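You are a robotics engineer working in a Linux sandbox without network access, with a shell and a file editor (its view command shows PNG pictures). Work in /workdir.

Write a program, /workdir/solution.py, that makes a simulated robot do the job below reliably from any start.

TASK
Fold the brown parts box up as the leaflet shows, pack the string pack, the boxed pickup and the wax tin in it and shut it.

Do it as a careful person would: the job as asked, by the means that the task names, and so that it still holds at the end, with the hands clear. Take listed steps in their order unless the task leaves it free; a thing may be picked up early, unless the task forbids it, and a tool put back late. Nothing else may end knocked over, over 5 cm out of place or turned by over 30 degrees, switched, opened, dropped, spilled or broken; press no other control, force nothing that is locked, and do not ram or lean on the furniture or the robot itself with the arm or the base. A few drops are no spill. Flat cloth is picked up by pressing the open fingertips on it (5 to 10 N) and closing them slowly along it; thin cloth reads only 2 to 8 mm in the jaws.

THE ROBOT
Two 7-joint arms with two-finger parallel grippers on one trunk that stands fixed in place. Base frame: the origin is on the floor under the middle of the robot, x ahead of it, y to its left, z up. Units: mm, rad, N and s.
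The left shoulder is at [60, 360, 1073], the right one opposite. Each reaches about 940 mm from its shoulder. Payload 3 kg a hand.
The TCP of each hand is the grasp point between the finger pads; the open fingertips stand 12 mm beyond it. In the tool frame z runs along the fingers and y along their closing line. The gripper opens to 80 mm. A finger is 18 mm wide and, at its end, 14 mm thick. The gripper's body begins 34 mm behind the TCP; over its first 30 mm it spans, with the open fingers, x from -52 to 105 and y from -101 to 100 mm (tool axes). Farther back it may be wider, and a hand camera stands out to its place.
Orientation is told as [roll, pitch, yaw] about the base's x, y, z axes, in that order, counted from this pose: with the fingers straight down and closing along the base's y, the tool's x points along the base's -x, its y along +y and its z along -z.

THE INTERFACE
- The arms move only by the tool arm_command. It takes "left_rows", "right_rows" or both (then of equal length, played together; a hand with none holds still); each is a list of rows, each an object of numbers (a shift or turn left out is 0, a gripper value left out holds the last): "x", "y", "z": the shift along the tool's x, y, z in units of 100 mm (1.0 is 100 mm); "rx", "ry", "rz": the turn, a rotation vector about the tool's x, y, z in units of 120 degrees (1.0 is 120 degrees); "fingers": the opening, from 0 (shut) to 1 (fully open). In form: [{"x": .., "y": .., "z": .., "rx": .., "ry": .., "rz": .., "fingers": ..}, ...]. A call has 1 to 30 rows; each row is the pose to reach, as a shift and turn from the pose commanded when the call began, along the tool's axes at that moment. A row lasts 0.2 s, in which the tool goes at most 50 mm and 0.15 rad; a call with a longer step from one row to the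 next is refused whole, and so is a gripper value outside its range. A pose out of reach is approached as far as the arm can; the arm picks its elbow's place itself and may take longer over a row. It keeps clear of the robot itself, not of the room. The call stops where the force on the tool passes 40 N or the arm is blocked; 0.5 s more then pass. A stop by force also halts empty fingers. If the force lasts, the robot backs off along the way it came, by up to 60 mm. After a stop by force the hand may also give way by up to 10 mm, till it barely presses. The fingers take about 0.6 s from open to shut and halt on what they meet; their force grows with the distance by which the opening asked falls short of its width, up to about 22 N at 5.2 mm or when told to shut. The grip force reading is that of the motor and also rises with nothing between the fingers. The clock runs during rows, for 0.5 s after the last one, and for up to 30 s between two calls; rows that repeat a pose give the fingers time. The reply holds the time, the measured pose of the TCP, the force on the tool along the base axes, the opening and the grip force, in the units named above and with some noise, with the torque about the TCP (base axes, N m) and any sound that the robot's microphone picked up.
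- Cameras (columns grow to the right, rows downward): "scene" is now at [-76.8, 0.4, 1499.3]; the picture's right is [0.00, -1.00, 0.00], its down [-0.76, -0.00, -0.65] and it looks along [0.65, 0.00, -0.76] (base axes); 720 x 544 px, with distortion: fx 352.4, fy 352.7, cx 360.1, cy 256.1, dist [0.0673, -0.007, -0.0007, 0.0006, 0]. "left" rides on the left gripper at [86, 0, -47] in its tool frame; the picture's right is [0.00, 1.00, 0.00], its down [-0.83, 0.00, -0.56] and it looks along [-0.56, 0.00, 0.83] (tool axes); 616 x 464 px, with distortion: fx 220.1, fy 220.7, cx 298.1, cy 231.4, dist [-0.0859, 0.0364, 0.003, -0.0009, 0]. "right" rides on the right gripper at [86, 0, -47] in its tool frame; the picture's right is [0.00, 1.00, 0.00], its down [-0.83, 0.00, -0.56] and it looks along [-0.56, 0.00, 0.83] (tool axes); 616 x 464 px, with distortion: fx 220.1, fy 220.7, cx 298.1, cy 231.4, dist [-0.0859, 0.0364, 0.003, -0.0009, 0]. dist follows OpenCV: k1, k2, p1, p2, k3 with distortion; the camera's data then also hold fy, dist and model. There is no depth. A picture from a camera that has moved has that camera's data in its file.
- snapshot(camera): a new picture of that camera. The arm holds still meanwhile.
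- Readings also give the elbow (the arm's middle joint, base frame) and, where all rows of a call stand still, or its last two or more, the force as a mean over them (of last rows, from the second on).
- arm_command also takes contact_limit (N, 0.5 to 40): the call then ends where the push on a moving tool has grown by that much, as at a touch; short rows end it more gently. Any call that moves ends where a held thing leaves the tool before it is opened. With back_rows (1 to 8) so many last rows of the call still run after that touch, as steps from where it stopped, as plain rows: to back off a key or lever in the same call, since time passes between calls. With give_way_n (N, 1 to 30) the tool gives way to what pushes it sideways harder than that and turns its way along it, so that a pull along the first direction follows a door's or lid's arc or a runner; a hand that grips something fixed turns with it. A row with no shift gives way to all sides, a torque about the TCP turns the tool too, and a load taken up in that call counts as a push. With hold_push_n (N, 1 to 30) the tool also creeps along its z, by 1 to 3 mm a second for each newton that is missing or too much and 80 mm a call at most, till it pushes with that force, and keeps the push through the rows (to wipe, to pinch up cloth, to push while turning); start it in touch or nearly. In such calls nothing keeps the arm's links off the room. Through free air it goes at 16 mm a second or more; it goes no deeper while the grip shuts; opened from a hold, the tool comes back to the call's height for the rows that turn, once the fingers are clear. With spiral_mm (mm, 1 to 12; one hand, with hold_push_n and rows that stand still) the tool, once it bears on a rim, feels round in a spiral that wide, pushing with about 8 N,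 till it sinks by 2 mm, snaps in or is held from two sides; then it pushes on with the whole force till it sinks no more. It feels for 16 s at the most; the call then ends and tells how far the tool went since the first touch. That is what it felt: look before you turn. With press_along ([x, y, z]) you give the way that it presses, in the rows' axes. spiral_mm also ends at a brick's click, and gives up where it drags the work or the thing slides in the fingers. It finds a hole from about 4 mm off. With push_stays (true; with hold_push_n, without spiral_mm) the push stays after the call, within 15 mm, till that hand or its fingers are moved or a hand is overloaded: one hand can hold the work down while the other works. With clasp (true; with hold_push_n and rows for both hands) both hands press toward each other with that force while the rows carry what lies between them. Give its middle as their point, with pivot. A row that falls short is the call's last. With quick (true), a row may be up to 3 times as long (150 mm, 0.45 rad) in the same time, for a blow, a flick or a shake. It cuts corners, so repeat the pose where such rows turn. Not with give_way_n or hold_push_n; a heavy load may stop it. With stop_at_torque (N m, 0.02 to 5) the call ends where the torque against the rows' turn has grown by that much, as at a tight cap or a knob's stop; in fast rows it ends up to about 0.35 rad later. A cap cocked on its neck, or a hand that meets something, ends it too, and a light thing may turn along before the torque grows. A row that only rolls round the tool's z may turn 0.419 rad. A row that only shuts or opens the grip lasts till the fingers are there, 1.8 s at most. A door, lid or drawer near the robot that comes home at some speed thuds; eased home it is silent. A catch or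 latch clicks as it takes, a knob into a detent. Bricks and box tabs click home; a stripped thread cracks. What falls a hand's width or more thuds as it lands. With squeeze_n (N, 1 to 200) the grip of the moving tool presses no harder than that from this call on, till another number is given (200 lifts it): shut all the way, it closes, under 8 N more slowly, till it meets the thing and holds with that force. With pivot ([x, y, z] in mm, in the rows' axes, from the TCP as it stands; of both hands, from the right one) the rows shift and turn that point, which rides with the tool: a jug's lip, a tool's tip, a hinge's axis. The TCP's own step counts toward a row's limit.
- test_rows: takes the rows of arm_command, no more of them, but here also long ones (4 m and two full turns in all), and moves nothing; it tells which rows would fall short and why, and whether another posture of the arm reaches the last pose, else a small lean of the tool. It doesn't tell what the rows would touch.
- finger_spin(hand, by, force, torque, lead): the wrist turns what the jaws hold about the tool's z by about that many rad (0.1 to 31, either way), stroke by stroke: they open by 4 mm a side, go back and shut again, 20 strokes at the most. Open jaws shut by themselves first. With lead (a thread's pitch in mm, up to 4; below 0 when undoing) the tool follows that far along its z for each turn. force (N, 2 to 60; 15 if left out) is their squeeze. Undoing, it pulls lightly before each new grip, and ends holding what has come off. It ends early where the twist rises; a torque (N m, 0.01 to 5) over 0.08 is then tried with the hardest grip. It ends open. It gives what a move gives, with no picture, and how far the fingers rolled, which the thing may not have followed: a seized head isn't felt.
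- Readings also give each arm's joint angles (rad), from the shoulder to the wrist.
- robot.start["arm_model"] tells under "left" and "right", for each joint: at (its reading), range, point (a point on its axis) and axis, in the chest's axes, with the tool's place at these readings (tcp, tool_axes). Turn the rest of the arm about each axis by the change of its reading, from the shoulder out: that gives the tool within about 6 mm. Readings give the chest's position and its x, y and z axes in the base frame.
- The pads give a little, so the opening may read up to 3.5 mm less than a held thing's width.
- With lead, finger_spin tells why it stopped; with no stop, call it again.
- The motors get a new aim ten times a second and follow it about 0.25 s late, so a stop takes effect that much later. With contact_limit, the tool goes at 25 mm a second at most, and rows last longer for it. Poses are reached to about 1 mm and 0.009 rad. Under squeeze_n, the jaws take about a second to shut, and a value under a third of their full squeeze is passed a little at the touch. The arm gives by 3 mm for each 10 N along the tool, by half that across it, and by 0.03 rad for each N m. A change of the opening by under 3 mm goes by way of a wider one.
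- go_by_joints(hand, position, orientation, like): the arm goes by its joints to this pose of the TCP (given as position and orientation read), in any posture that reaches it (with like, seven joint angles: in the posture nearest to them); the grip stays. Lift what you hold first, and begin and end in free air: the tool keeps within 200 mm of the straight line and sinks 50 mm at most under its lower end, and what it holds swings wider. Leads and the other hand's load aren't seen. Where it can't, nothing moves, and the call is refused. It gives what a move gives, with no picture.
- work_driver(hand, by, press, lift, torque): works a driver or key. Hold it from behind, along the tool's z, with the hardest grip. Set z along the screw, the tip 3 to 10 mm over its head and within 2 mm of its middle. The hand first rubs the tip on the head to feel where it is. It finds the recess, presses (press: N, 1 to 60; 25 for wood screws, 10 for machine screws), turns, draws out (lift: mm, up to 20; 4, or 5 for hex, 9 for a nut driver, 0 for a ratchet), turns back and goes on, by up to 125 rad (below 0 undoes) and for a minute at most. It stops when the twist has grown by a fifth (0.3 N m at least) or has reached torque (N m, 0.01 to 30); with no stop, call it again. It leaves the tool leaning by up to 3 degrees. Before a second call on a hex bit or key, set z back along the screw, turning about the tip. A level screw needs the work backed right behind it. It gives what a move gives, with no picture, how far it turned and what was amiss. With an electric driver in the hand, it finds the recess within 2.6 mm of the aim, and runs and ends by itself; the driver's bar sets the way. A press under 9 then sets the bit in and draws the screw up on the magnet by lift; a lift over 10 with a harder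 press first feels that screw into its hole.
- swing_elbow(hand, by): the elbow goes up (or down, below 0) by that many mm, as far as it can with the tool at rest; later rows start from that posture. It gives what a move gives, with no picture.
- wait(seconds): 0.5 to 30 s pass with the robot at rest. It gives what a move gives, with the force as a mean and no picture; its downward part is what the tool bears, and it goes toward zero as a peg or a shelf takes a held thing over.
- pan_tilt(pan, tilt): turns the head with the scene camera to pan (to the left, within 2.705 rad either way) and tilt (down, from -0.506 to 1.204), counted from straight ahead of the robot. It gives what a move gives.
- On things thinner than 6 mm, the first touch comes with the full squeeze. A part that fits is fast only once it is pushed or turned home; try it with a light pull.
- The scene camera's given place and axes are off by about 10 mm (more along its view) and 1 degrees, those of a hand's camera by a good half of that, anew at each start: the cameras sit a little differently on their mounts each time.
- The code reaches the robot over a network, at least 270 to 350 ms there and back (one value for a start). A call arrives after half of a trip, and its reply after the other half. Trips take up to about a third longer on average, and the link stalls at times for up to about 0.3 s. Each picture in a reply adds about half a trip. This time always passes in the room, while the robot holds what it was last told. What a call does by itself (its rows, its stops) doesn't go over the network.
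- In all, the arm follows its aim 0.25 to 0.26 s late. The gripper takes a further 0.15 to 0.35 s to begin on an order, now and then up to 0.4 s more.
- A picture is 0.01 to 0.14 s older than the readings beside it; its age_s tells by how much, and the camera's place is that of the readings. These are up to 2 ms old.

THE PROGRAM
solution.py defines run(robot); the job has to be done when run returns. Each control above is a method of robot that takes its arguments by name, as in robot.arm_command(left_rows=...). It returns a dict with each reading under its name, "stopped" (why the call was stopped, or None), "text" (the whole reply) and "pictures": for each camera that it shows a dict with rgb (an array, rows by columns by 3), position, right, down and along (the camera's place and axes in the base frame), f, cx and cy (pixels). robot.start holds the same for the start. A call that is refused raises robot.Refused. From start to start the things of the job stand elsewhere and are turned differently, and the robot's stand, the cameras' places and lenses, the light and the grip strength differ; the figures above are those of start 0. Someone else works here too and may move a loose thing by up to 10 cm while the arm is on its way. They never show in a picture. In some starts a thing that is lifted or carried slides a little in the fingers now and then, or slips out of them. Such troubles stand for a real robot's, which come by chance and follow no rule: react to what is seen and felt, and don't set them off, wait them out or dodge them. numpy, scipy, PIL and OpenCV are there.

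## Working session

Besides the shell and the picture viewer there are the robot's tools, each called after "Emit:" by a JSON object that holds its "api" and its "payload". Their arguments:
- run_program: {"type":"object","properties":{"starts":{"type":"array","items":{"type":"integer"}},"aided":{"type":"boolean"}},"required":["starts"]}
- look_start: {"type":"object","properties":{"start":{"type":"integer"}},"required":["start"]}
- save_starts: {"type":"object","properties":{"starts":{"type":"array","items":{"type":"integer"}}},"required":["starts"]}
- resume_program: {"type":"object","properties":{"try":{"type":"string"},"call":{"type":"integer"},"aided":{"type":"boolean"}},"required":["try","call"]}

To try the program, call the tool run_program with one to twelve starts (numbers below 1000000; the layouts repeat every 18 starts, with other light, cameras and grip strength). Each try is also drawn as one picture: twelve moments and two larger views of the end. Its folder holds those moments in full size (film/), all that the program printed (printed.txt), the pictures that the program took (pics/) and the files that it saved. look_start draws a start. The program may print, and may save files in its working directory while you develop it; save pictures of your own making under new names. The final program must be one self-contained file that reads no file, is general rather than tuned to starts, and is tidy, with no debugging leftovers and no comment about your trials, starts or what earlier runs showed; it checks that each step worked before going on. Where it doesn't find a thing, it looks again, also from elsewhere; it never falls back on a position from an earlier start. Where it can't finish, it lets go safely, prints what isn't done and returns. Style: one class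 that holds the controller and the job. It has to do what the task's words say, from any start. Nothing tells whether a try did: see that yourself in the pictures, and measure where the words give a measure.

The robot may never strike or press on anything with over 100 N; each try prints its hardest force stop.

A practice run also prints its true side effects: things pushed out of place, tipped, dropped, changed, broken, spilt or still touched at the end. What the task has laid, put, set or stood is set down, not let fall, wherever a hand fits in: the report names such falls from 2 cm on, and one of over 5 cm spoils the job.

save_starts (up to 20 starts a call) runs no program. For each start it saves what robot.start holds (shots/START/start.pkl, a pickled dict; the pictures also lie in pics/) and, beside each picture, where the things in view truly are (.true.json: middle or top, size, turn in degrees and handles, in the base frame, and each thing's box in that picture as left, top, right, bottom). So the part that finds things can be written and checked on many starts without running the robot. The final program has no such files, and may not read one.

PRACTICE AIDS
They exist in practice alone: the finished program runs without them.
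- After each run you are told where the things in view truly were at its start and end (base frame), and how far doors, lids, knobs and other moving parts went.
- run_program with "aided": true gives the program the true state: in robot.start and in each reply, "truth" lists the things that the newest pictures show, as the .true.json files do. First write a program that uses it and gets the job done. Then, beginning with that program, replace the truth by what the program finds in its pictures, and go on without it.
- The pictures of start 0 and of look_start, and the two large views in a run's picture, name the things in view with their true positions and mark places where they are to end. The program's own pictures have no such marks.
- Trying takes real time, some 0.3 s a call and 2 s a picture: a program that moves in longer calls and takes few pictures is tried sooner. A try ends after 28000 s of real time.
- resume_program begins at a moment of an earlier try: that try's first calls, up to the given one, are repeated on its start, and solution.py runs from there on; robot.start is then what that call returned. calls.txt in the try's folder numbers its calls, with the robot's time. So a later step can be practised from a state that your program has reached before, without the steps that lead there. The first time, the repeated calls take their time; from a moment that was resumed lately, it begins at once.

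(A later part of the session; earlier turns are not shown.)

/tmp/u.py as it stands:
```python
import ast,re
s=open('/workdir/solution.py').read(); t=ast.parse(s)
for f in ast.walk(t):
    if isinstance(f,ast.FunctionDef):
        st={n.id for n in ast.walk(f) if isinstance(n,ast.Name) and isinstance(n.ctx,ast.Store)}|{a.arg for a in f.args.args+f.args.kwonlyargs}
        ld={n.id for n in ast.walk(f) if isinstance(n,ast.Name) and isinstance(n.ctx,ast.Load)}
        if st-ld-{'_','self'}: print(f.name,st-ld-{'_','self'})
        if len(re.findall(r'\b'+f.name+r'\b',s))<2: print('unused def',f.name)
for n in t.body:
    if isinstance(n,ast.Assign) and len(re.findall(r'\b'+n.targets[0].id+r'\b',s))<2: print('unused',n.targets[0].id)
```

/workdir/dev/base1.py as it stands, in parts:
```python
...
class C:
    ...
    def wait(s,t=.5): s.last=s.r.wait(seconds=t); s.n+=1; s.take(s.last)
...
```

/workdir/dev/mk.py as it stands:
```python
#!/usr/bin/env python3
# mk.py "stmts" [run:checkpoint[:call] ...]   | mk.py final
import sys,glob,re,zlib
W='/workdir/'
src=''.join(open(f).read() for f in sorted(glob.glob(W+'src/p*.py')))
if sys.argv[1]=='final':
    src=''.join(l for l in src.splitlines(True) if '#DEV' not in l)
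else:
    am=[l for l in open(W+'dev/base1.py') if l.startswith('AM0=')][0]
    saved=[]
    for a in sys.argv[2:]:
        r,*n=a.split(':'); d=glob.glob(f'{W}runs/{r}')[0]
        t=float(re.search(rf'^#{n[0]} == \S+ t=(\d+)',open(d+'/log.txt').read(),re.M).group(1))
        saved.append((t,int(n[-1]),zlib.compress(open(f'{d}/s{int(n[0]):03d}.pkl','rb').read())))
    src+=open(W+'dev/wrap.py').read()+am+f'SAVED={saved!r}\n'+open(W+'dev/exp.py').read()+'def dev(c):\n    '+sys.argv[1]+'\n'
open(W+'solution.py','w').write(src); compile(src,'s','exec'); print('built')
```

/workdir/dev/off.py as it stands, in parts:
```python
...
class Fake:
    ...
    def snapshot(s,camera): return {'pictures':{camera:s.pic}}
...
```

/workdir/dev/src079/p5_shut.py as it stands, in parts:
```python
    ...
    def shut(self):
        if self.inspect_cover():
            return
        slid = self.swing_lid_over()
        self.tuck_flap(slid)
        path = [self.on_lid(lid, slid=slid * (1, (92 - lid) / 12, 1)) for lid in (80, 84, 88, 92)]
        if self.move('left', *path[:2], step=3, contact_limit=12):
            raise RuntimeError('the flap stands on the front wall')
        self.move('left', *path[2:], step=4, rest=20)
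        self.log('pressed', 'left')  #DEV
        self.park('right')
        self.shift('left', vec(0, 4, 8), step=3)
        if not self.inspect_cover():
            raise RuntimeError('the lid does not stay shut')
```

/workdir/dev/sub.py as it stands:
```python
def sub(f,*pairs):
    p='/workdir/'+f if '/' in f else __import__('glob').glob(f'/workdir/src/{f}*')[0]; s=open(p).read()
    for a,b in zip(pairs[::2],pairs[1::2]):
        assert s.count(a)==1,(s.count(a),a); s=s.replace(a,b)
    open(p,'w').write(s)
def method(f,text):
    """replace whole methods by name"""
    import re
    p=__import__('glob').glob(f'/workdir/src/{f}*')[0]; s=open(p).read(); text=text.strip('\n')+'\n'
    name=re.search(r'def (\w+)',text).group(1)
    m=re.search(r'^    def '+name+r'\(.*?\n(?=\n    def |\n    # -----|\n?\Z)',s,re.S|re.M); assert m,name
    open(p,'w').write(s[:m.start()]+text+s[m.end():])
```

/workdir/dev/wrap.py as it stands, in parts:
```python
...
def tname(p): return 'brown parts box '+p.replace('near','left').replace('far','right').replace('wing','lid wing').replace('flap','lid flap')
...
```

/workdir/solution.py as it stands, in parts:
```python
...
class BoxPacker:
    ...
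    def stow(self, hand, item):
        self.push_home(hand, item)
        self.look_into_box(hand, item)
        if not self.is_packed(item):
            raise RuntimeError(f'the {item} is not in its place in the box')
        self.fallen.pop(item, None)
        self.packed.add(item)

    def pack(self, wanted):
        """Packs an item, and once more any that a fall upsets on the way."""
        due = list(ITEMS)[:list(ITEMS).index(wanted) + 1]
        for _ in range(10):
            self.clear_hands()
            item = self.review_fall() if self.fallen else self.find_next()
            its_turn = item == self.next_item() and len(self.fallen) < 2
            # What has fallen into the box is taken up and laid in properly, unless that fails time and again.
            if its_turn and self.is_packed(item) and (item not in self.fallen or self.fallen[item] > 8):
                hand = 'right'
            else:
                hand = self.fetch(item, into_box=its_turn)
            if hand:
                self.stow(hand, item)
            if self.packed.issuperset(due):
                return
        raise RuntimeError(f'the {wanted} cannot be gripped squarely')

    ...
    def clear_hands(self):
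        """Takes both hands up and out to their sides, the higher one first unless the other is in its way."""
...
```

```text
truly, at the start (base frame, mm): brown parts box middle [563.0, -55.0, 741.0], turned 22.0 degrees; string pack middle [769.0, 193.0, 748.0], turned -88.0 degrees; brown parts box inside top [562.0, -54.0, 743.0], turned 22.0 degrees; boxed pickup middle [716.0, 343.0, 750.0], turned 22.0 degrees; wax tin middle [756.0, 34.0, 749.0], turned 110.0 degrees; brown parts box lid flap middle [462.0, 200.0, 741.0], turned to 0.0 degrees (shut 90.0, open 0.0); brown parts box lid middle [494.0, 119.0, 741.0], turned to 0.0 degrees (shut 90.0, open 0.0); brown parts box front wall middle [598.0, -145.0, 741.0], turned to -0.0 degrees (shut 90.0, open 0.0); brown parts box wall top middle [608.0, -171.0, 741.0], turned to -0.0 degrees (shut 90.0, open 0.0); brown parts box right lid wing middle [582.0, 157.0, 741.0], turned to 0.0 degrees (shut 90.0, open 0.0); brown parts box inner wall middle [618.0, -196.0, 741.0], turned to 0.0 degrees (shut 90.0, open 0.0); brown parts box left front ear middle [500.0, -185.0, 741.0], turned to -0.0 degrees (shut 90.0, open 0.0); brown parts box right front ear middle [697.0, -107.0, 741.0], turned to -0.0 degrees (shut 90.0, open 0.0); brown parts box left lid wing middle [404.0, 87.0, 741.0], turned to 0.0 degrees (shut 90.0, open 0.0); brown parts box left side middle [464.0, -94.0, 741.0], turned to -0.0 degrees (shut 90.0, open 0.0); brown parts box right side middle [661.0, -16.0, 741.0], turned to -0.0 degrees (shut 90.0, open 0.0)
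truly, at the end (base frame, mm): brown parts box inside top [557.0, 28.0, 743.0], turned 10.0 degrees; brown parts box back wall middle [545.0, 98.0, 766.0], turned to 87.6 degrees (shut 90.0, open 0.0); brown parts box wall top middle [569.0, -41.0, 791.0], turned to 90.1 degrees (shut 90.0, open 0.0); brown parts box lid middle [556.0, 33.0, 788.0], turned to 94.6 degrees (shut 90.0, open 0.0); brown parts box front wall middle [570.0, -45.0, 766.0], turned to 89.4 degrees (shut 90.0, open 0.0); brown parts box left lid wing middle [481.0, 17.0, 769.0], turned to 91.3 degrees (shut 90.0, open 0.0); brown parts box inner wall middle [569.0, -38.0, 766.0], turned to 89.1 degrees (shut 90.0, open 0.0); brown parts box left side middle [477.0, 12.0, 766.0], turned to 89.6 degrees (shut 90.0, open 0.0); brown parts box right side middle [638.0, 40.0, 766.0], turned to 89.6 degrees (shut 90.0, open 0.0)
truly, parts that move: brown parts box lid flap turns from 90 (shut) to 0 (open) degrees: 0 at the start, 0 to 103.6 on the way, 85.1 at the end; brown parts box lid turns from 90 (shut) to 0 (open) degrees: 0 at the start, -0.6 to 94.6 on the way, 94.6 at the end; brown parts box front wall turns from 90 (shut) to 0 (open) degrees: -0 at the start, -0.2 to 92.5 on the way, 89.4 at the end; brown parts box wall top turns from 90 (shut) to 0 (open) degrees: -0 at the start, -0.2 to 91.4 on the way, 90.1 at the end; brown parts box right lid wing turns from 90 (shut) to 0 (open) degrees: 0 at the start, 0 to 166.4 on the way, 91.6 at the end; brown parts box inner wall turns from 90 (shut) to 0 (open) degrees: 0 at the start, 0 to 125.1 on the way, 89.1 at the end; brown parts box left front ear turns from 90 (shut) to 0 (open) degrees: -0 at the start, -9.9 to 145.2 on the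 way, 89.6 at the end; brown parts box right front ear turns from 90 (shut) to 0 (open) degrees: -0 at the start, -10.4 to 143 on the way, 89.6 at the end
The box is folded, packed and shut.

start 4029: the program ran to its end; ended at 1293 s after 614 calls; force stops 0; side effects: none; picture: runs/080_start4029/film.png
truly, at the start (base frame, mm): brown parts box middle [607.0, 101.0, 741.0], turned 3.0 degrees; string pack middle [823.0, 222.0, 748.0], turned 82.0 degrees; brown parts box inside top [607.0, 103.0, 743.0], turned 3.0 degrees; boxed pickup middle [820.0, 55.0, 750.0], turned 53.0 degrees; wax tin middle [784.0, -44.0, 749.0], turned -38.0 degrees; brown parts box inner wall middle [615.0, -50.0, 741.0], turned to 0.0 degrees (shut 90.0, open 0.0); brown parts box wall top middle [613.0, -23.0, 741.0], turned to -0.0 degrees (shut 90.0, open 0.0); brown parts box lid flap middle [593.0, 375.0, 741.0], turned to 0.0 degrees (shut 90.0, open 0.0); brown parts box left lid wing middle [502.0, 286.0, 741.0], turned to 0.0 degrees (shut 90.0, open 0.0); brown parts box lid middle [597.0, 288.0, 741.0], turned to 0.0 degrees (shut 90.0, open 0.0); brown parts box front wall middle [612.0, 5.0, 741.0], turned to -0.0 degrees (shut 90.0, open 0.0); brown parts box left front ear middle [506.0, -1.0, 741.0], turned to -0.0 degrees (shut 90.0, open 0.0); brown parts box right front ear middle [718.0, 9.0, 741.0], turned to -0.0 degrees (shut 90.0, open 0.0); brown parts box right lid wing middle [693.0, 296.0, 741.0], turned to 0.0 degrees (shut 90.0, open 0.0); brown parts box left back ear middle [496.0, 191.0, 741.0], turned to 0.0 degrees (shut 90.0, open 0.0); brown parts box back wall middle [602.0, 197.0, 741.0], turned to -0.0 degrees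 (shut 90.0, open 0.0)
truly, at the end (base frame, mm): brown parts box inside top [577.0, 39.0, 743.0], turned 5.0 degrees; brown parts box back wall middle [572.0, 110.0, 766.0], turned to 88.3 degrees (shut 90.0, open 0.0); brown parts box left lid wing middle [501.0, 35.0, 769.0], turned to 90.3 degrees (shut 90.0, open 0.0); brown parts box lid middle [577.0, 44.0, 788.0], turned to 94.2 degrees (shut 90.0, open 0.0); brown parts box left side middle [496.0, 31.0, 766.0], turned to 89.6 degrees (shut 90.0, open 0.0); brown parts box wall top middle [583.0, -31.0, 791.0], turned to 89.6 degrees (shut 90.0, open 0.0); brown parts box front wall middle [584.0, -34.0, 766.0], turned to 89.4 degrees (shut 90.0, open 0.0); brown parts box inner wall middle [583.0, -27.0, 766.0], turned to 89.5 degrees (shut 90.0, open 0.0)
truly, parts that move: brown parts box inner wall turns from 90 (shut) to 0 (open) degrees: 0 at the start, 0 to 125.5 on the way, 89.5 at the end; brown parts box wall top turns from 90 (shut) to 0 (open) degrees: -0 at the start, -0.2 to 91.2 on the way, 89.6 at the end; brown parts box lid flap turns from 90 (shut) to 0 (open) degrees: 0 at the start, 0 to 108.8 on the way, 85.6 at the end; brown parts box left lid wing turns from 90 (shut) to 0 (open) degrees: 0 at the start, 0 to 164.2 on the way, 90.3 at the end; brown parts box lid turns from 90 (shut) to 0 (open) degrees: 0 at the start, -0.7 to 94.2 on the way, 94.2 at the end; brown parts box front wall turns from 90 (shut) to 0 (open) degrees: -0 at the start, -0.2 to 93.8 on the way, 89.4 at the end; brown parts box left front ear turns from 90 (shut) to 0 (open) degrees: -0 at the start, -6.3 to 145.2 on the way, 89.6 at the end; brown parts box right front ear turns from 90 (shut) to 0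 (open) degrees: -0 at the start, -6.9 to 141.1 on the way, 89.6 at the end
The box is folded, packed and shut.

start 4031: the program ran to its end; ended at 1285 s after 622 calls; force stops 0; side effects: none; picture: runs/080_start4031/film.png
truly, at the start (base frame, mm): brown parts box middle [482.0, 0.0, 741.0], turned 13.0 degrees; string pack middle [689.0, 166.0, 748.0], turned -60.0 degrees; brown parts box inside top [481.0, 2.0, 743.0], turned 13.0 degrees; boxed pickup middle [734.0, 19.0, 750.0], turned -88.0 degrees; wax tin middle [728.0, -135.0, 749.0], turned -3.0 degrees; brown parts box right lid wing middle [531.0, 207.0, 741.0], turned to 0.0 degrees (shut 90.0, open 0.0); brown parts box lid flap middle [419.0, 266.0, 741.0], turned to 0.0 degrees (shut 90.0, open 0.0); brown parts box lid middle [439.0, 182.0, 741.0], turned to 0.0 degrees (shut 90.0, open 0.0); brown parts box right back ear middle [563.0, 117.0, 741.0], turned to 0.0 degrees (shut 90.0, open 0.0); brown parts box inner wall middle [516.0, -148.0, 741.0], turned to 0.0 degrees (shut 90.0, open 0.0); brown parts box wall top middle [510.0, -121.0, 741.0], turned to -0.0 degrees (shut 90.0, open 0.0); brown parts box back wall middle [460.0, 94.0, 741.0], turned to -0.0 degrees (shut 90.0, open 0.0); brown parts box front wall middle [504.0, -94.0, 741.0], turned to -0.0 degrees (shut 90.0, open 0.0); brown parts box left front ear middle [401.0, -119.0, 741.0], turned to -0.0 degrees (shut 90.0, open 0.0); brown parts box left lid wing middle [345.0, 164.0, 741.0], turned to 0.0 degrees (shut 90.0, open 0.0); brown parts box right side middle [585.0, 24.0, 741.0], turned to -0.0 degrees (shut 90.0, open 0.0)
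truly, at the end (base frame, mm): brown parts box inside top [499.0, 18.0, 743.0], turned 6.0 degrees; brown parts box back wall middle [491.0, 89.0, 766.0], turned to 87.5 degrees (shut 90.0, open 0.0); pin block middle [768.0, 465.0, 749.0], turned -90.0 degrees; brown parts box wall top middle [507.0, -52.0, 791.0], turned to 89.6 degrees (shut 90.0, open 0.0); brown parts box front wall middle [507.0, -55.0, 766.0], turned to 89.4 degrees (shut 90.0, open 0.0); brown parts box inner wall middle [506.0, -48.0, 766.0], turned to 89.6 degrees (shut 90.0, open 0.0); brown parts box lid middle [498.0, 23.0, 789.0], turned to 94.1 degrees (shut 90.0, open 0.0); brown parts box left lid wing middle [423.0, 13.0, 770.0], turned to 91.6 degrees (shut 90.0, open 0.0); brown parts box left side middle [418.0, 7.0, 766.0], turned to 89.5 degrees (shut 90.0, open 0.0); brown parts box right side middle [580.0, 25.0, 766.0], turned to 89.5 degrees (shut 90.0, open 0.0)
truly, parts that move: brown parts box right lid wing turns from 90 (shut) to 0 (open) degrees: 0 at the start, 0 to 167.9 on the way, 92 at the end; brown parts box lid flap turns from 90 (shut) to 0 (open) degrees: 0 at the start, 0 to 102.2 on the way, 85.6 at the end; brown parts box lid turns from 90 (shut) to 0 (open) degrees: 0 at the start, -0.7 to 94.1 on the way, 94.1 at the end; brown parts box right back ear turns from 90 (shut) to 0 (open) degrees: 0 at the start, -7.3 to 167.7 on the way, 89.5 at the end; brown parts box inner wall turns from 90 (shut) to 0 (open) degrees: 0 at the start, 0 to 123.3 on the way, 89.6 at the end; brown parts box wall top turns from 90 (shut) to 0 (open) degrees: -0 at the start, -0.2 to 91.4 on the way, 89.6 at the end; brown parts box back wall turns from 90 (shut) to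 0 (open) degrees: -0 at the start, -1.1 to 90.6 on the way, 87.5 at the end; brown parts box front wall turns from 90 (shut) to 0 (open) degrees: -0 at the start, -0.2 to 90.6 on the way, 89.4 at the end
The box is folded, packed and shut.
```

```bash
cd /workdir; ls runs/080_start4022/pics | grep png | tail -9; ls runs/080_start4022/film | tail -2; cat > /tmp/mon.py <<'E'
import glob,sys,cv2,numpy as np
ims=[]
for d in sorted(glob.glob(f'/workdir/runs/{sys.argv[1]}_*')):
    P=sorted(glob.glob(d+'/pics/*left.png'))
    row=[]
    for f in (P[-2],P[-1]):
        im=cv2.imread(f)[200:400,200:400]; im=cv2.resize(im,(260,260),interpolation=cv2.INTER_CUBIC); row.append(im)
    im=np.hstack(row); cv2.putText(im,d.split('start')[-1],(4,18),0,.6,(0,255,255),2); ims.append(im)
while len(ims)%3: ims.append(0*ims[0])
cv2.imwrite('/tmp/m.png',np.vstack([np.hstack(ims[i:i+3]) for i in range(0,len(ims),3)]))
E
python3 - <<'E'
import glob,cv2
P=sorted(glob.glob('/workdir/runs/080_start4022/pics/*left.png'))
import numpy as np
cv2.imwrite('/tmp/m0.png',np.hstack([cv2.imread(f) for f in P[-2:]]))
E
```

```text
638_left.png
645_left.png
656_left.png
663_left.png
664_left.png
679_right.png
681_right.png
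700_left.png
701_left.png
10_1183s.png
11_1326s.png
```

View /tmp/m0.png

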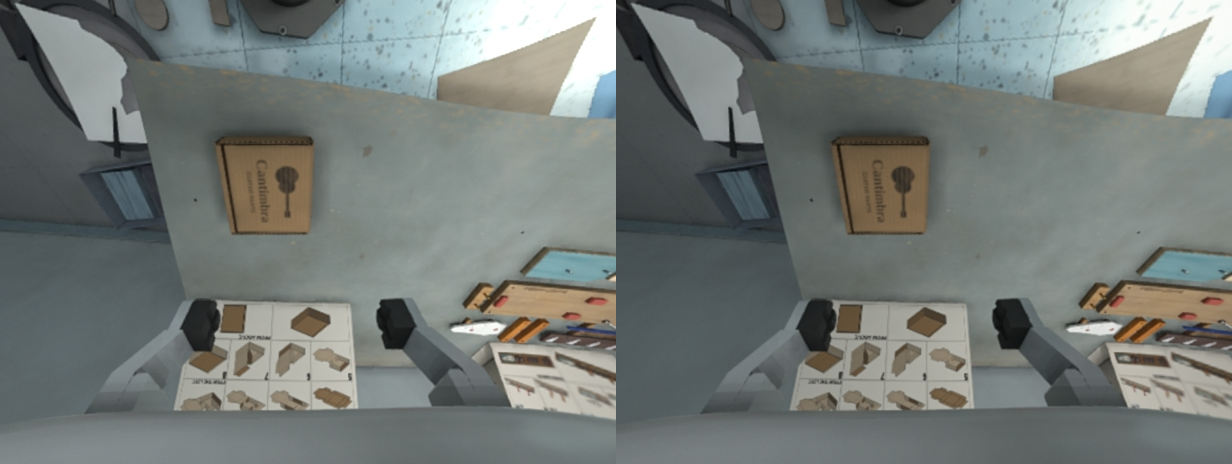

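```bash
cd /workdir && sed -i 's/(P\[-2\],P\[-1\])/(P[-3],P[-1])/; s/\[200:400,200:400\]/[110:260,190:340]/' /tmp/mon.py && cp /tmp/mon.py dev/ends.py && python3 dev/ends.py 080; grep -n -i "stop" runs/080_start4027/calls.txt | head -3; sed -n 45,75p runs/080_start4027/calls.txt | tr '\n' ';'
```

```text
45 87.1 s arm_command;46 87.5 s snapshot;47 88.8 s arm_command;48 92.6 s arm_command;49 93.8 s arm_command;50 95.8 s arm_command;51 98.2 s arm_command;52 101.9 s arm_command;53 102.3 s snapshot;54 104.0 s arm_command;55 106.4 s arm_command;56 107.7 s arm_command;57 110.1 s arm_command;58 113.1 s arm_command;59 115.2 s arm_command;60 116.8 s arm_command;61 118.1 s arm_command;62 119.5 s arm_command;63 119.8 s snapshot;64 121.6 s arm_command;65 125.0 s arm_command;66 126.3 s arm_command;67 129.9 s arm_command;68 132.0 s arm_command;69 133.5 s arm_command;70 134.8 s arm_command;71 138.3 s arm_command;72 140.2 s go_by_joints;73 141.7 s arm_command;74 143.2 s arm_command;75 145.7 s arm_command;
```

View /tmp/m.png

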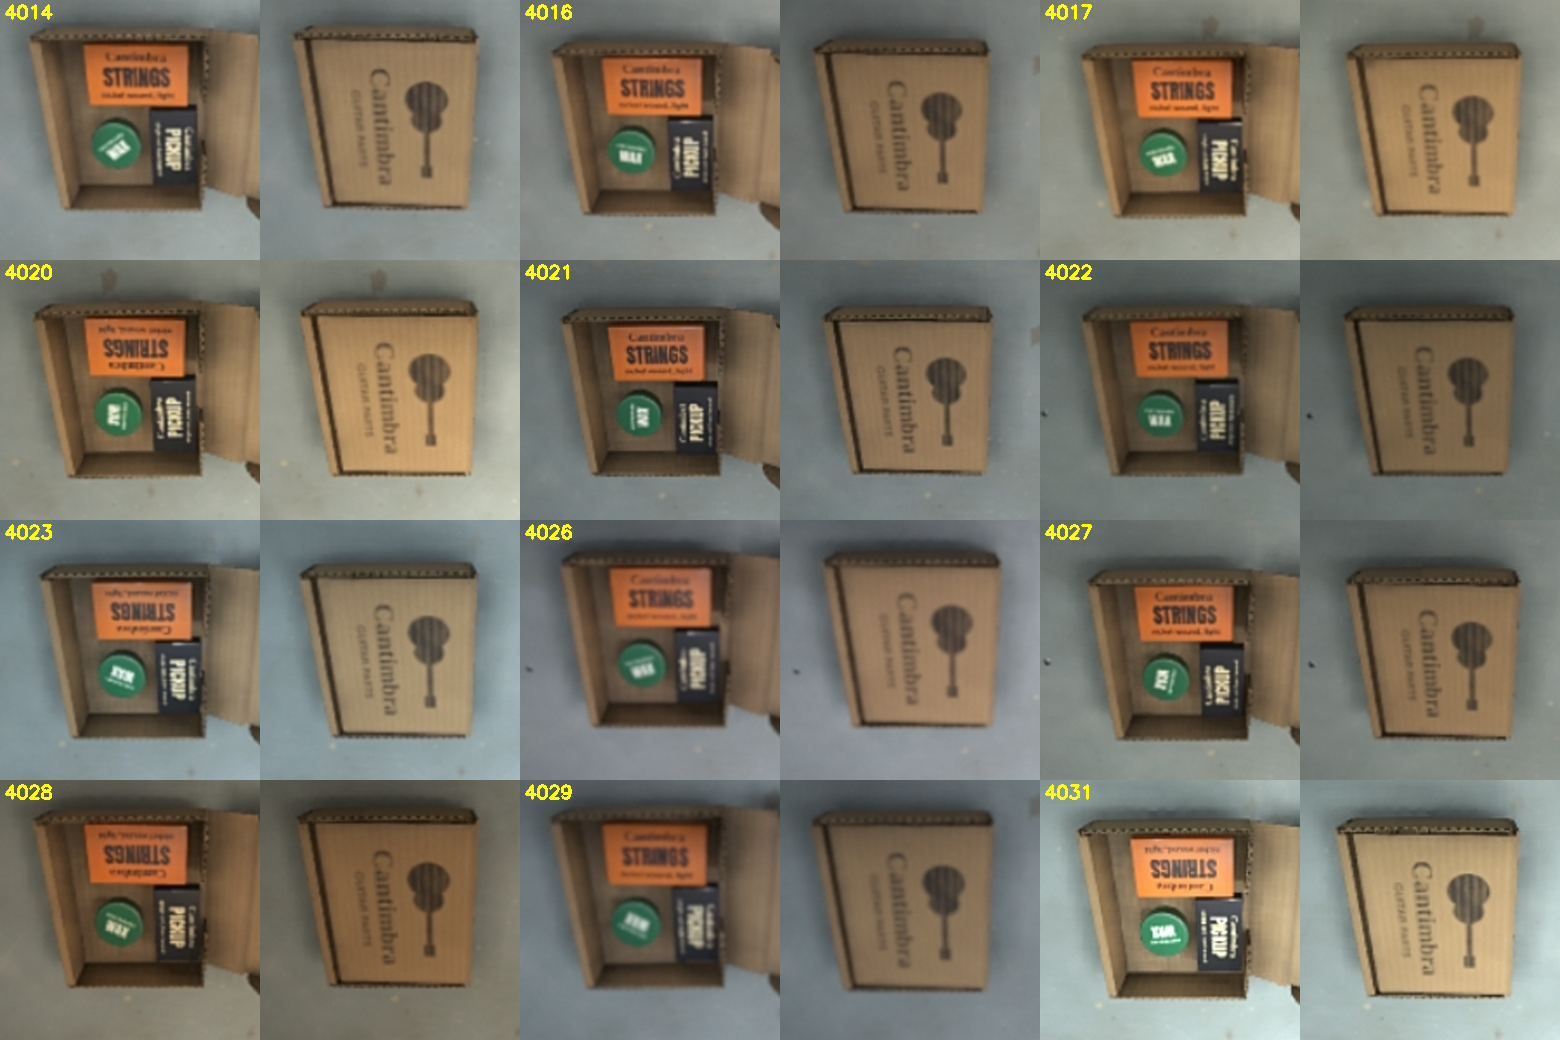

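```bash
cd /workdir && cat >> dev/exp.py <<'E'
def creep(c,n=5):
    for i in range(n):
        c.robot.snapshot(camera='scene'); c.robot.snapshot(camera='right')
        say('creep',i*30,{SH[p]:round(c.robot.T[tname(p)]['now'],2) for p in ('back wall','lid','near wing','front wall')})
        c.robot.wait(seconds=30)
E
cat > /tmp/e.py <<'E'
from sub import *
sub('p5','for lid in (80, 84, 88, 92)]','for lid in (80, 84, 88, 90.3)]')
E
dev/py /tmp/e.py; grep -h '== pack_wax' runs/079_start3007/log.txt runs/079_start3014/log.txt | cut -c1-40
```

```text
#610 == pack_wax_tin t=1316 real=977 J=0
#579 == pack_wax_tin t=1209 real=915 J=0
```

```bash
cd /workdir && dev/mk.py "go(c,'shut'); creep(c)" 079_start3007:610 079_start3014:579
```

```text
built
```

Emit:
{"api": "resume_program", "payload": {"try": "079_start3014", "call": 579, "aided": true}}

```text
start 3014: the program ran to its end; ended at 1450 s after 61 calls; force stops 0; side effects: none; picture: runs/081_start3014/film.png
truly, at the start (base frame, mm): brown parts box middle [594.0, -37.0, 741.0], turned 31.0 degrees; string pack middle [744.0, 373.0, 748.0], turned -164.0 degrees; brown parts box inside top [593.0, -36.0, 743.0], turned 31.0 degrees; boxed pickup middle [761.0, 181.0, 750.0], turned -155.0 degrees; wax tin middle [788.0, 8.0, 749.0], turned 168.0 degrees; brown parts box left side middle [503.0, -91.0, 741.0], turned to -0.0 degrees (shut 90.0, open 0.0); brown parts box left front ear middle [553.0, -175.0, 741.0], turned to -0.0 degrees (shut 90.0, open 0.0); brown parts box left back ear middle [454.0, -9.0, 741.0], turned to 0.0 degrees (shut 90.0, open 0.0); brown parts box front wall middle [644.0, -120.0, 741.0], turned to -0.0 degrees (shut 90.0, open 0.0); brown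 parts box wall top middle [658.0, -144.0, 741.0], turned to -0.0 degrees (shut 90.0, open 0.0); brown parts box back wall middle [545.0, 46.0, 741.0], turned to -0.0 degrees (shut 90.0, open 0.0); brown parts box inner wall middle [672.0, -167.0, 741.0], turned to -0.0 degrees (shut 90.0, open 0.0); brown parts box left lid wing middle [415.0, 78.0, 741.0], turned to 0.0 degrees (shut 90.0, open 0.0); brown parts box right side middle [686.0, 17.0, 741.0], turned to -0.0 degrees (shut 90.0, open 0.0); brown parts box right front ear middle [735.0, -67.0, 741.0], turned to -0.0 degrees (shut 90.0, open 0.0); brown parts box lid middle [499.0, 124.0, 741.0], turned to -0.0 degrees (shut 90.0, open 0.0)
truly, at the end (base frame, mm): brown parts box back wall middle [554.0, 97.0, 766.0], turned to 87.5 degrees (shut 90.0, open 0.0); brown parts box wall top middle [569.0, -43.0, 791.0], turned to 89.7 degrees (shut 90.0, open 0.0); brown parts box lid middle [561.0, 32.0, 790.0], turned to 93.1 degrees (shut 90.0, open 0.0); brown parts box front wall middle [570.0, -47.0, 766.0], turned to 89.4 degrees (shut 90.0, open 0.0); brown parts box left lid wing middle [485.0, 20.0, 771.0], turned to 91.2 degrees (shut 90.0, open 0.0); brown parts box inner wall middle [569.0, -40.0, 766.0], turned to 89.4 degrees (shut 90.0, open 0.0); brown parts box left side middle [480.0, 16.0, 766.0], turned to 89.3 degrees (shut 90.0, open 0.0)
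truly, parts that move: brown parts box left side turns from 90 (shut) to 0 (open) degrees: -0 at the start, -0.1 to 138.5 on the way, 89.3 at the end; brown parts box left front ear turns from 90 (shut) to 0 (open) degrees: -0 at the start, -7.9 to 145.3 on the way, 89.6 at the end; brown parts box left back ear turns from 90 (shut) to 0 (open) degrees: 0 at the start, -7.9 to 166.7 on the way, 89.4 at the end; brown parts box front wall turns from 90 (shut) to 0 (open) degrees: -0 at the start, -0.2 to 93.1 on the way, 89.4 at the end; brown parts box wall top turns from 90 (shut) to 0 (open) degrees: -0 at the start, -0.2 to 91.3 on the way, 89.7 at the end; brown parts box back wall turns from 90 (shut) to 0 (open) degrees: -0 at the start, -1.1 to 90.5 on the way, 87.5 at the end; brown parts box inner wall turns from 90 (shut) to 0 (open) degrees: -0 at the start, -0 to 125.5 on the way, 89.4 at the end; brown parts box left lid wing turns from 90 (shut) to 0 (open) degrees: 0 at the start, 0 to 166.3 on the way, 91.2 at the end
```

```bash
cd /workdir; tail -12 runs/081*/log.txt | cut -c1-200
```

```text
#607 both L[1 45 47] F[-1 3 3] g76 R[-0 -66 56] F[1 -3 0] g0 box[0.7 1.5]y-0.1 NBe=89 Lid=80 Fl=96 
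#608 entered L[1 44 45] F[-1 1 3] g76 R[-0 -66 56] F[-0 -2 -1] g0 box[0.7 1.5]y-0.1 Lid=82 Fl=94 
#609 eased L[1 44 45] F[-0 1 2] g76 R[-1 -73 56] F[0 0 -0] g0 box[0.7 1.5]y-0.1 
#610 left it L[1 45 45] F[-0 1 1] g76 R[-1 -144 66] F[-0 -0 0] g0 box[0.7 1.5]y-0.1 
#612 pressed L[2 41 47] F[0 -1 1] g76 box[0.7 1.5]y-0.1 B=88 Lid=93 
#620 look l q=0.99 B:87/88 Lid:92/93 Fl:90/86 box[0.8 0.5]y0.3 Fl=86 
#625 == shut t=1290 real=781 J=0.32l4 l5:1.5/0.48 r5:0.7/0.38 box[0.8 0.5]y0.3 Ns=89 Fs=89 NFe=90 NBe=89 FBe=89 F=89 T=90 I=89 B=88 Lid=93 Nw=91 Fl=86 
creep 0 {'B': 87.5, 'Lid': 93.1, 'Nw': 91.2, 'F': 89.4}
creep 30 {'B': 87.5, 'Lid': 93.1, 'Nw': 91.2, 'F': 89.4}
creep 60 {'B': 87.5, 'Lid': 93.1, 'Nw': 91.2, 'F': 89.4}
creep 90 {'B': 87.5, 'Lid': 93.1, 'Nw': 91.2, 'F': 89.4}
creep 120 {'B': 87.5, 'Lid': 93.1, 'Nw': 91.2, 'F': 89.4}
```

```bash
cd /workdir && cat > /tmp/e.py <<'E'
from sub import *
sub('p5','for lid in (80, 84, 88, 90.3)]','for lid in (80, 84, 88, 90)]')
sub('p4','''        for _ in range(10):
            self.clear_hands()
''','''        for _ in range(11):
            if self.packed.issuperset(due):
                return
            self.clear_hands()
''','''                self.stow(hand, item)
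            if self.packed.issuperset(due):
                return
''','''                self.stow(hand, item)
''')
E
dev/py /tmp/e.py; dev/mk.py final && python3 /tmp/u.py; awk 'length>120' solution.py; diff solution.py dev/fallback_080.py; grep -n '#' solution.py | grep -v -- '-----' | cut -c1-150; cp solution.py dev/final_082.py
```

```text
built
unused def __init__
1515,1517c1515
<         for _ in range(11):
<             if self.packed.issuperset(due):
<                 return
---
>         for _ in range(10):
1527a1526,1527
>             if self.packed.issuperset(due):
>                 return
1631c1631
<         path = [self.on_lid(lid, slid=slid * (1, (92 - lid) / 12, 1)) for lid in (80, 84, 88, 90)]
---
>         path = [self.on_lid(lid, slid=slid * (1, (92 - lid) / 12, 1)) for lid in (80, 84, 88, 92)]
46:TIP = 12.4            # fingertips beyond the TCP
47:FINGER_WIDE = 8.5     # half the width of a fingertip
49:PALM = 46.0           # underside of the gripper's body behind the fingertips
50:# Corners of the underside of the gripper's body, from the fingertips along the tool's axes.
52:CARD = 3.0            # thickness
53:BENCH_HEIGHT = 740.0  # first guess, refined by sight and touch
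54:CELL = 2.5            # grid of the table maps
55:FIXED = {('box', key): 1e-3 for key in ('x', 'y', 'yaw')}  # keeps the box in place during a fit
57:# Panel: parent, direction from its crease to its free edge, place of the crease that way, flat outline.
58:# The floor can rock on its back edge till the back wall lies on the table.
79:# Item: length, width, height.
81:# Item in the box: its turn, where it is set down, where it ends.
84:# Ways in which an item can come to lie when it falls: pitch about its width, roll about its length.
87:STEEP = 35  # beyond this roll an item is not gripped but tipped over
472:                # Close up, the pickup's glossy black may flare, but it keeps a purplish tinge.
760:            # Beyond the table's edge the fingertip would sink and push on the table instead.
973:        # A little sawing frees the wall from the tops of the ears.
1123:        # A glimpse of orange or green from afar is enough, while dark patches are many.
1180:        # From straight above, the lamps glare on the labels.
1313:        # The jaws open on the way, so that one finger holds the wall back while the other draws.
1377:        # The table's edges are hard to see, so only what lies between places where things have lain counts as table.
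1521:            # What has fallen into the box is taken up and laid in properly, unless that fails time and again.
```

Emit:
{"api": "run_program", "payload": {"starts": [5005,5008,5009,5014,5015,5020,5012,5017,5011,5013,5004,5007]}}

```text
start 5005: the program ran to its end; ended at 1331 s after 624 calls; force stops 0; side effects: none; picture: runs/082_start5005/film.png
truly, at the start (base frame, mm): brown parts box middle [636.0, 81.0, 741.0], turned 18.0 degrees; string pack middle [791.0, 226.0, 748.0], turned 87.0 degrees; brown parts box inside top [635.0, 83.0, 743.0], turned 18.0 degrees; boxed pickup middle [859.0, 36.0, 750.0], turned 156.0 degrees; wax tin middle [734.0, -168.0, 749.0], turned -171.0 degrees; brown parts box lid flap middle [553.0, 342.0, 741.0], turned to 0.0 degrees (shut 90.0, open 0.0); brown parts box left lid wing middle [487.0, 234.0, 741.0], turned to 0.0 degrees (shut 90.0, open 0.0); brown parts box lid middle [579.0, 260.0, 741.0], turned to -0.0 degrees (shut 90.0, open 0.0); brown parts box back wall middle [606.0, 173.0, 741.0], turned to -0.0 degrees (shut 90.0, open 0.0); brown parts box right lid wing middle [669.0, 291.0, 741.0], turned to 0.0 degrees (shut 90.0, open 0.0); brown parts box left back ear middle [506.0, 140.0, 741.0], turned to 0.0 degrees (shut 90.0, open 0.0); brown parts box right back ear middle [708.0, 204.0, 741.0], turned to 0.0 degrees (shut 90.0, open 0.0); brown parts box left side middle [534.0, 49.0, 741.0], turned to -0.0 degrees (shut 90.0, open 0.0); brown parts box inner wall middle [681.0, -63.0, 741.0], turned to 0.0 degrees (shut 90.0, open 0.0); brown parts box left front ear middle [564.0, -44.0, 741.0], turned to -0.0 degrees (shut 90.0, open 0.0); brown parts box wall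 top middle [673.0, -37.0, 741.0], turned to -0.0 degrees (shut 90.0, open 0.0)
truly, at the end (base frame, mm): brown parts box back wall middle [609.0, 87.0, 766.0], turned to 87.4 degrees (shut 90.0, open 0.0); brown parts box wall top middle [623.0, -53.0, 791.0], turned to 89.9 degrees (shut 90.0, open 0.0); brown parts box front wall middle [623.0, -57.0, 766.0], turned to 89.4 degrees (shut 90.0, open 0.0); brown parts box inner wall middle [623.0, -50.0, 766.0], turned to 89.2 degrees (shut 90.0, open 0.0); brown parts box lid flap middle [622.0, -45.0, 772.0], turned to 87.4 degrees (shut 90.0, open 0.0); brown parts box left lid wing middle [539.0, 11.0, 773.0], turned to 90.1 degrees (shut 90.0, open 0.0); brown parts box lid middle [616.0, 22.0, 791.0], turned to 92.1 degrees (shut 90.0, open 0.0); brown parts box left side middle [535.0, 7.0, 766.0], turned to 89.2 degrees (shut 90.0, open 0.0)
truly, parts that move: brown parts box lid flap turns from 90 (shut) to 0 (open) degrees: 0 at the start, 0 to 109.3 on the way, 87.4 at the end; brown parts box left lid wing turns from 90 (shut) to 0 (open) degrees: 0 at the start, 0 to 163.7 on the way, 90.1 at the end; brown parts box lid turns from 90 (shut) to 0 (open) degrees: -0 at the start, -1.2 to 92.1 on the way, 92.1 at the end; brown parts box back wall turns from 90 (shut) to 0 (open) degrees: -0 at the start, -0.9 to 90.6 on the way, 87.4 at the end; brown parts box right lid wing turns from 90 (shut) to 0 (open) degrees: 0 at the start, 0 to 167.1 on the way, 91.8 at the end; brown parts box left back ear turns from 90 (shut) to 0 (open) degrees: 0 at the start, -9.4 to 167.2 on the way, 89.4 at the end; brown parts box right back ear turns from 90 (shut) to 0 (open) degrees: 0 at the start, -7.1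 to 166.5 on the way, 89.4 at the end; brown parts box left side turns from 90 (shut) to 0 (open) degrees: -0 at the start, -0 to 139.2 on the way, 89.2 at the end
The box is folded, packed and shut.

start 5008: the program ran to its end; ended at 1406 s after 694 calls; force stops 1, the hardest at 40 N; side effects: none; picture: runs/082_start5008/film.png
truly, at the start (base frame, mm): brown parts box middle [473.0, -51.0, 741.0], turned -14.0 degrees; string pack middle [712.0, 135.0, 748.0], turned 108.0 degrees; brown parts box inside top [473.0, -50.0, 743.0], turned -14.0 degrees; boxed pickup middle [727.0, -18.0, 750.0], turned -118.0 degrees; wax tin middle [648.0, -260.0, 749.0], turned -150.0 degrees; brown parts box inner wall middle [436.0, -199.0, 741.0], turned to 0.0 degrees (shut 90.0, open 0.0); brown parts box wall top middle [443.0, -172.0, 741.0], turned to -0.0 degrees (shut 90.0, open 0.0); brown parts box front wall middle [449.0, -145.0, 741.0], turned to -0.0 degrees (shut 90.0, open 0.0); brown parts box right front ear middle [552.0, -172.0, 741.0], turned to -0.0 degrees (shut 90.0, open 0.0); brown parts box left front ear middle [346.0, -120.0, 741.0], turned to -0.0 degrees (shut 90.0, open 0.0); brown parts box lid middle [518.0, 130.0, 741.0], turned to -0.0 degrees (shut 90.0, open 0.0); brown parts box back wall middle [496.0, 42.0, 741.0], turned to -0.0 degrees (shut 90.0, open 0.0); brown parts box right lid wing middle [612.0, 110.0, 741.0], turned to 0.0 degrees (shut 90.0, open 0.0); brown parts box lid flap middle [539.0, 214.0, 741.0], turned to 0.0 degrees (shut 90.0, open 0.0); brown parts box left lid wing middle [426.0, 156.0, 741.0], turned to 0.0 degrees (shut 90.0, open 0.0); brown parts box right back ear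 middle [599.0, 16.0, 741.0], turned to 0.0 degrees (shut 90.0, open 0.0)
truly, at the end (base frame, mm): brown parts box back wall middle [511.0, 88.0, 766.0], turned to 87.4 degrees (shut 90.0, open 0.0); pin block middle [768.0, 465.0, 749.0], turned -90.0 degrees; brown parts box wall top middle [530.0, -52.0, 791.0], turned to 90.0 degrees (shut 90.0, open 0.0); brown parts box front wall middle [530.0, -55.0, 766.0], turned to 89.4 degrees (shut 90.0, open 0.0); brown parts box inner wall middle [529.0, -48.0, 766.0], turned to 89.2 degrees (shut 90.0, open 0.0); brown parts box lid middle [520.0, 23.0, 790.0], turned to 92.9 degrees (shut 90.0, open 0.0); brown parts box left lid wing middle [444.0, 10.0, 771.0], turned to 91.8 degrees (shut 90.0, open 0.0); brown parts box left side middle [439.0, 5.0, 766.0], turned to 89.3 degrees (shut 90.0, open 0.0); brown parts box right side middle [602.0, 27.0, 766.0], turned to 89.3 degrees (shut 90.0, open 0.0)
truly, parts that move: brown parts box inner wall turns from 90 (shut) to 0 (open) degrees: 0 at the start, 0 to 123.5 on the way, 89.2 at the end; brown parts box wall top turns from 90 (shut) to 0 (open) degrees: -0 at the start, -0.2 to 91.4 on the way, 90 at the end; brown parts box front wall turns from 90 (shut) to 0 (open) degrees: -0 at the start, -0.2 to 92.2 on the way, 89.4 at the end; brown parts box right front ear turns from 90 (shut) to 0 (open) degrees: -0 at the start, -11.3 to 143.3 on the way, 89.6 at the end; brown parts box left front ear turns from 90 (shut) to 0 (open) degrees: -0 at the start, -10.3 to 142.7 on the way, 89.6 at the end; brown parts box lid turns from 90 (shut) to 0 (open) degrees: -0 at the start, -0.6 to 92.9 on the way, 92.9 at the end; brown parts box back wall turns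 from 90 (shut) to 0 (open) degrees: -0 at the start, -1 to 90.6 on the way, 87.4 at the end; brown parts box right lid wing turns from 90 (shut) to 0 (open) degrees: 0 at the start, 0 to 165.7 on the way, 91.4 at the end
pack wax tin: the wax tin slipped out of the fingers
The box is folded, packed and shut.

start 5009: the program ran to its end; ended at 1674 s after 785 calls; force stops 0; side effects: none; picture: runs/082_start5009/film.png
truly, at the start (base frame, mm): brown parts box middle [510.0, 81.0, 741.0], turned 21.0 degrees; string pack middle [689.0, 238.0, 748.0], turned 123.0 degrees; brown parts box inside top [509.0, 82.0, 743.0], turned 21.0 degrees; boxed pickup middle [717.0, 80.0, 750.0], turned -74.0 degrees; wax tin middle [605.0, -153.0, 749.0], turned -4.0 degrees; brown parts box inner wall middle [563.0, -61.0, 741.0], turned to 0.0 degrees (shut 90.0, open 0.0); brown parts box wall top middle [553.0, -35.0, 741.0], turned to -0.0 degrees (shut 90.0, open 0.0); brown parts box front wall middle [544.0, -9.0, 741.0], turned to -0.0 degrees (shut 90.0, open 0.0); brown parts box right front ear middle [643.0, 27.0, 741.0], turned to -0.0 degrees (shut 90.0, open 0.0); brown parts box left front ear middle [445.0, -48.0, 741.0], turned to -0.0 degrees (shut 90.0, open 0.0); brown parts box right lid wing middle [532.0, 293.0, 741.0], turned to 0.0 degrees (shut 90.0, open 0.0); brown parts box lid middle [444.0, 256.0, 741.0], turned to 0.0 degrees (shut 90.0, open 0.0); brown parts box lid flap middle [413.0, 337.0, 741.0], turned to 0.0 degrees (shut 90.0, open 0.0); brown parts box right back ear middle [575.0, 208.0, 741.0], turned to 0.0 degrees (shut 90.0, open 0.0); brown parts box right side middle [609.0, 118.0, 741.0],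 turned to -0.0 degrees (shut 90.0, open 0.0); brown parts box back wall middle [476.0, 171.0, 741.0], turned to -0.0 degrees (shut 90.0, open 0.0)
truly, at the end (base frame, mm): brown parts box back wall middle [510.0, 85.0, 766.0], turned to 87.4 degrees (shut 90.0, open 0.0); brown parts box wall top middle [524.0, -56.0, 791.0], turned to 89.8 degrees (shut 90.0, open 0.0); brown parts box front wall middle [524.0, -59.0, 766.0], turned to 89.4 degrees (shut 90.0, open 0.0); pin block middle [768.0, 515.0, 749.0], turned -90.0 degrees; brown parts box inner wall middle [523.0, -52.0, 766.0], turned to 89.3 degrees (shut 90.0, open 0.0); brown parts box lid flap middle [523.0, -48.0, 771.0], turned to 87.3 degrees (shut 90.0, open 0.0); brown parts box lid middle [516.0, 19.0, 791.0], turned to 92.3 degrees (shut 90.0, open 0.0); brown parts box left lid wing middle [440.0, 9.0, 772.0], turned to 91.8 degrees (shut 90.0, open 0.0); brown parts box left side middle [435.0, 4.0, 766.0], turned to 89.2 degrees (shut 90.0, open 0.0); brown parts box right lid wing middle [593.0, 24.0, 772.0], turned to 91.1 degrees (shut 90.0, open 0.0); brown parts box right side middle [598.0, 20.0, 766.0], turned to 89.2 degrees (shut 90.0, open 0.0)
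truly, parts that move: brown parts box inner wall turns from 90 (shut) to 0 (open) degrees: 0 at the start, 0 to 125.1 on the way, 89.3 at the end; brown parts box wall top turns from 90 (shut) to 0 (open) degrees: -0 at the start, -0.2 to 91.3 on the way, 89.8 at the end; brown parts box front wall turns from 90 (shut) to 0 (open) degrees: -0 at the start, -0.2 to 90.6 on the way, 89.4 at the end; brown parts box right front ear turns from 90 (shut) to 0 (open) degrees: -0 at the start, -8.6 to 143.3 on the way, 89.6 at the end; brown parts box left front ear turns from 90 (shut) to 0 (open) degrees: -0 at the start, -11.7 to 142.4 on the way, 89.6 at the end; brown parts box right lid wing turns from 90 (shut) to 0 (open) degrees: 0 at the start, 0 to 166.5 on the way, 91.1 at the end; brown parts box lid turns from 90 (shut) to 0 (open) degrees: 0 at the start, -0.6 to 92.3 on the way, 92.3 at the end; brown parts box lid flap turns from 90 (shut) to 0 (open) degrees: 0 at the start, 0 to 101.2 on the way, 87.3 at the end
lock front wall: the tabs are not in their slots
shut: the flap stands on the front wall
The box is folded, packed and shut.

start 5014: the program ran to its end; ended at 1409 s after 672 calls; force stops 0; side effects: none; picture: runs/082_start5014/film.png
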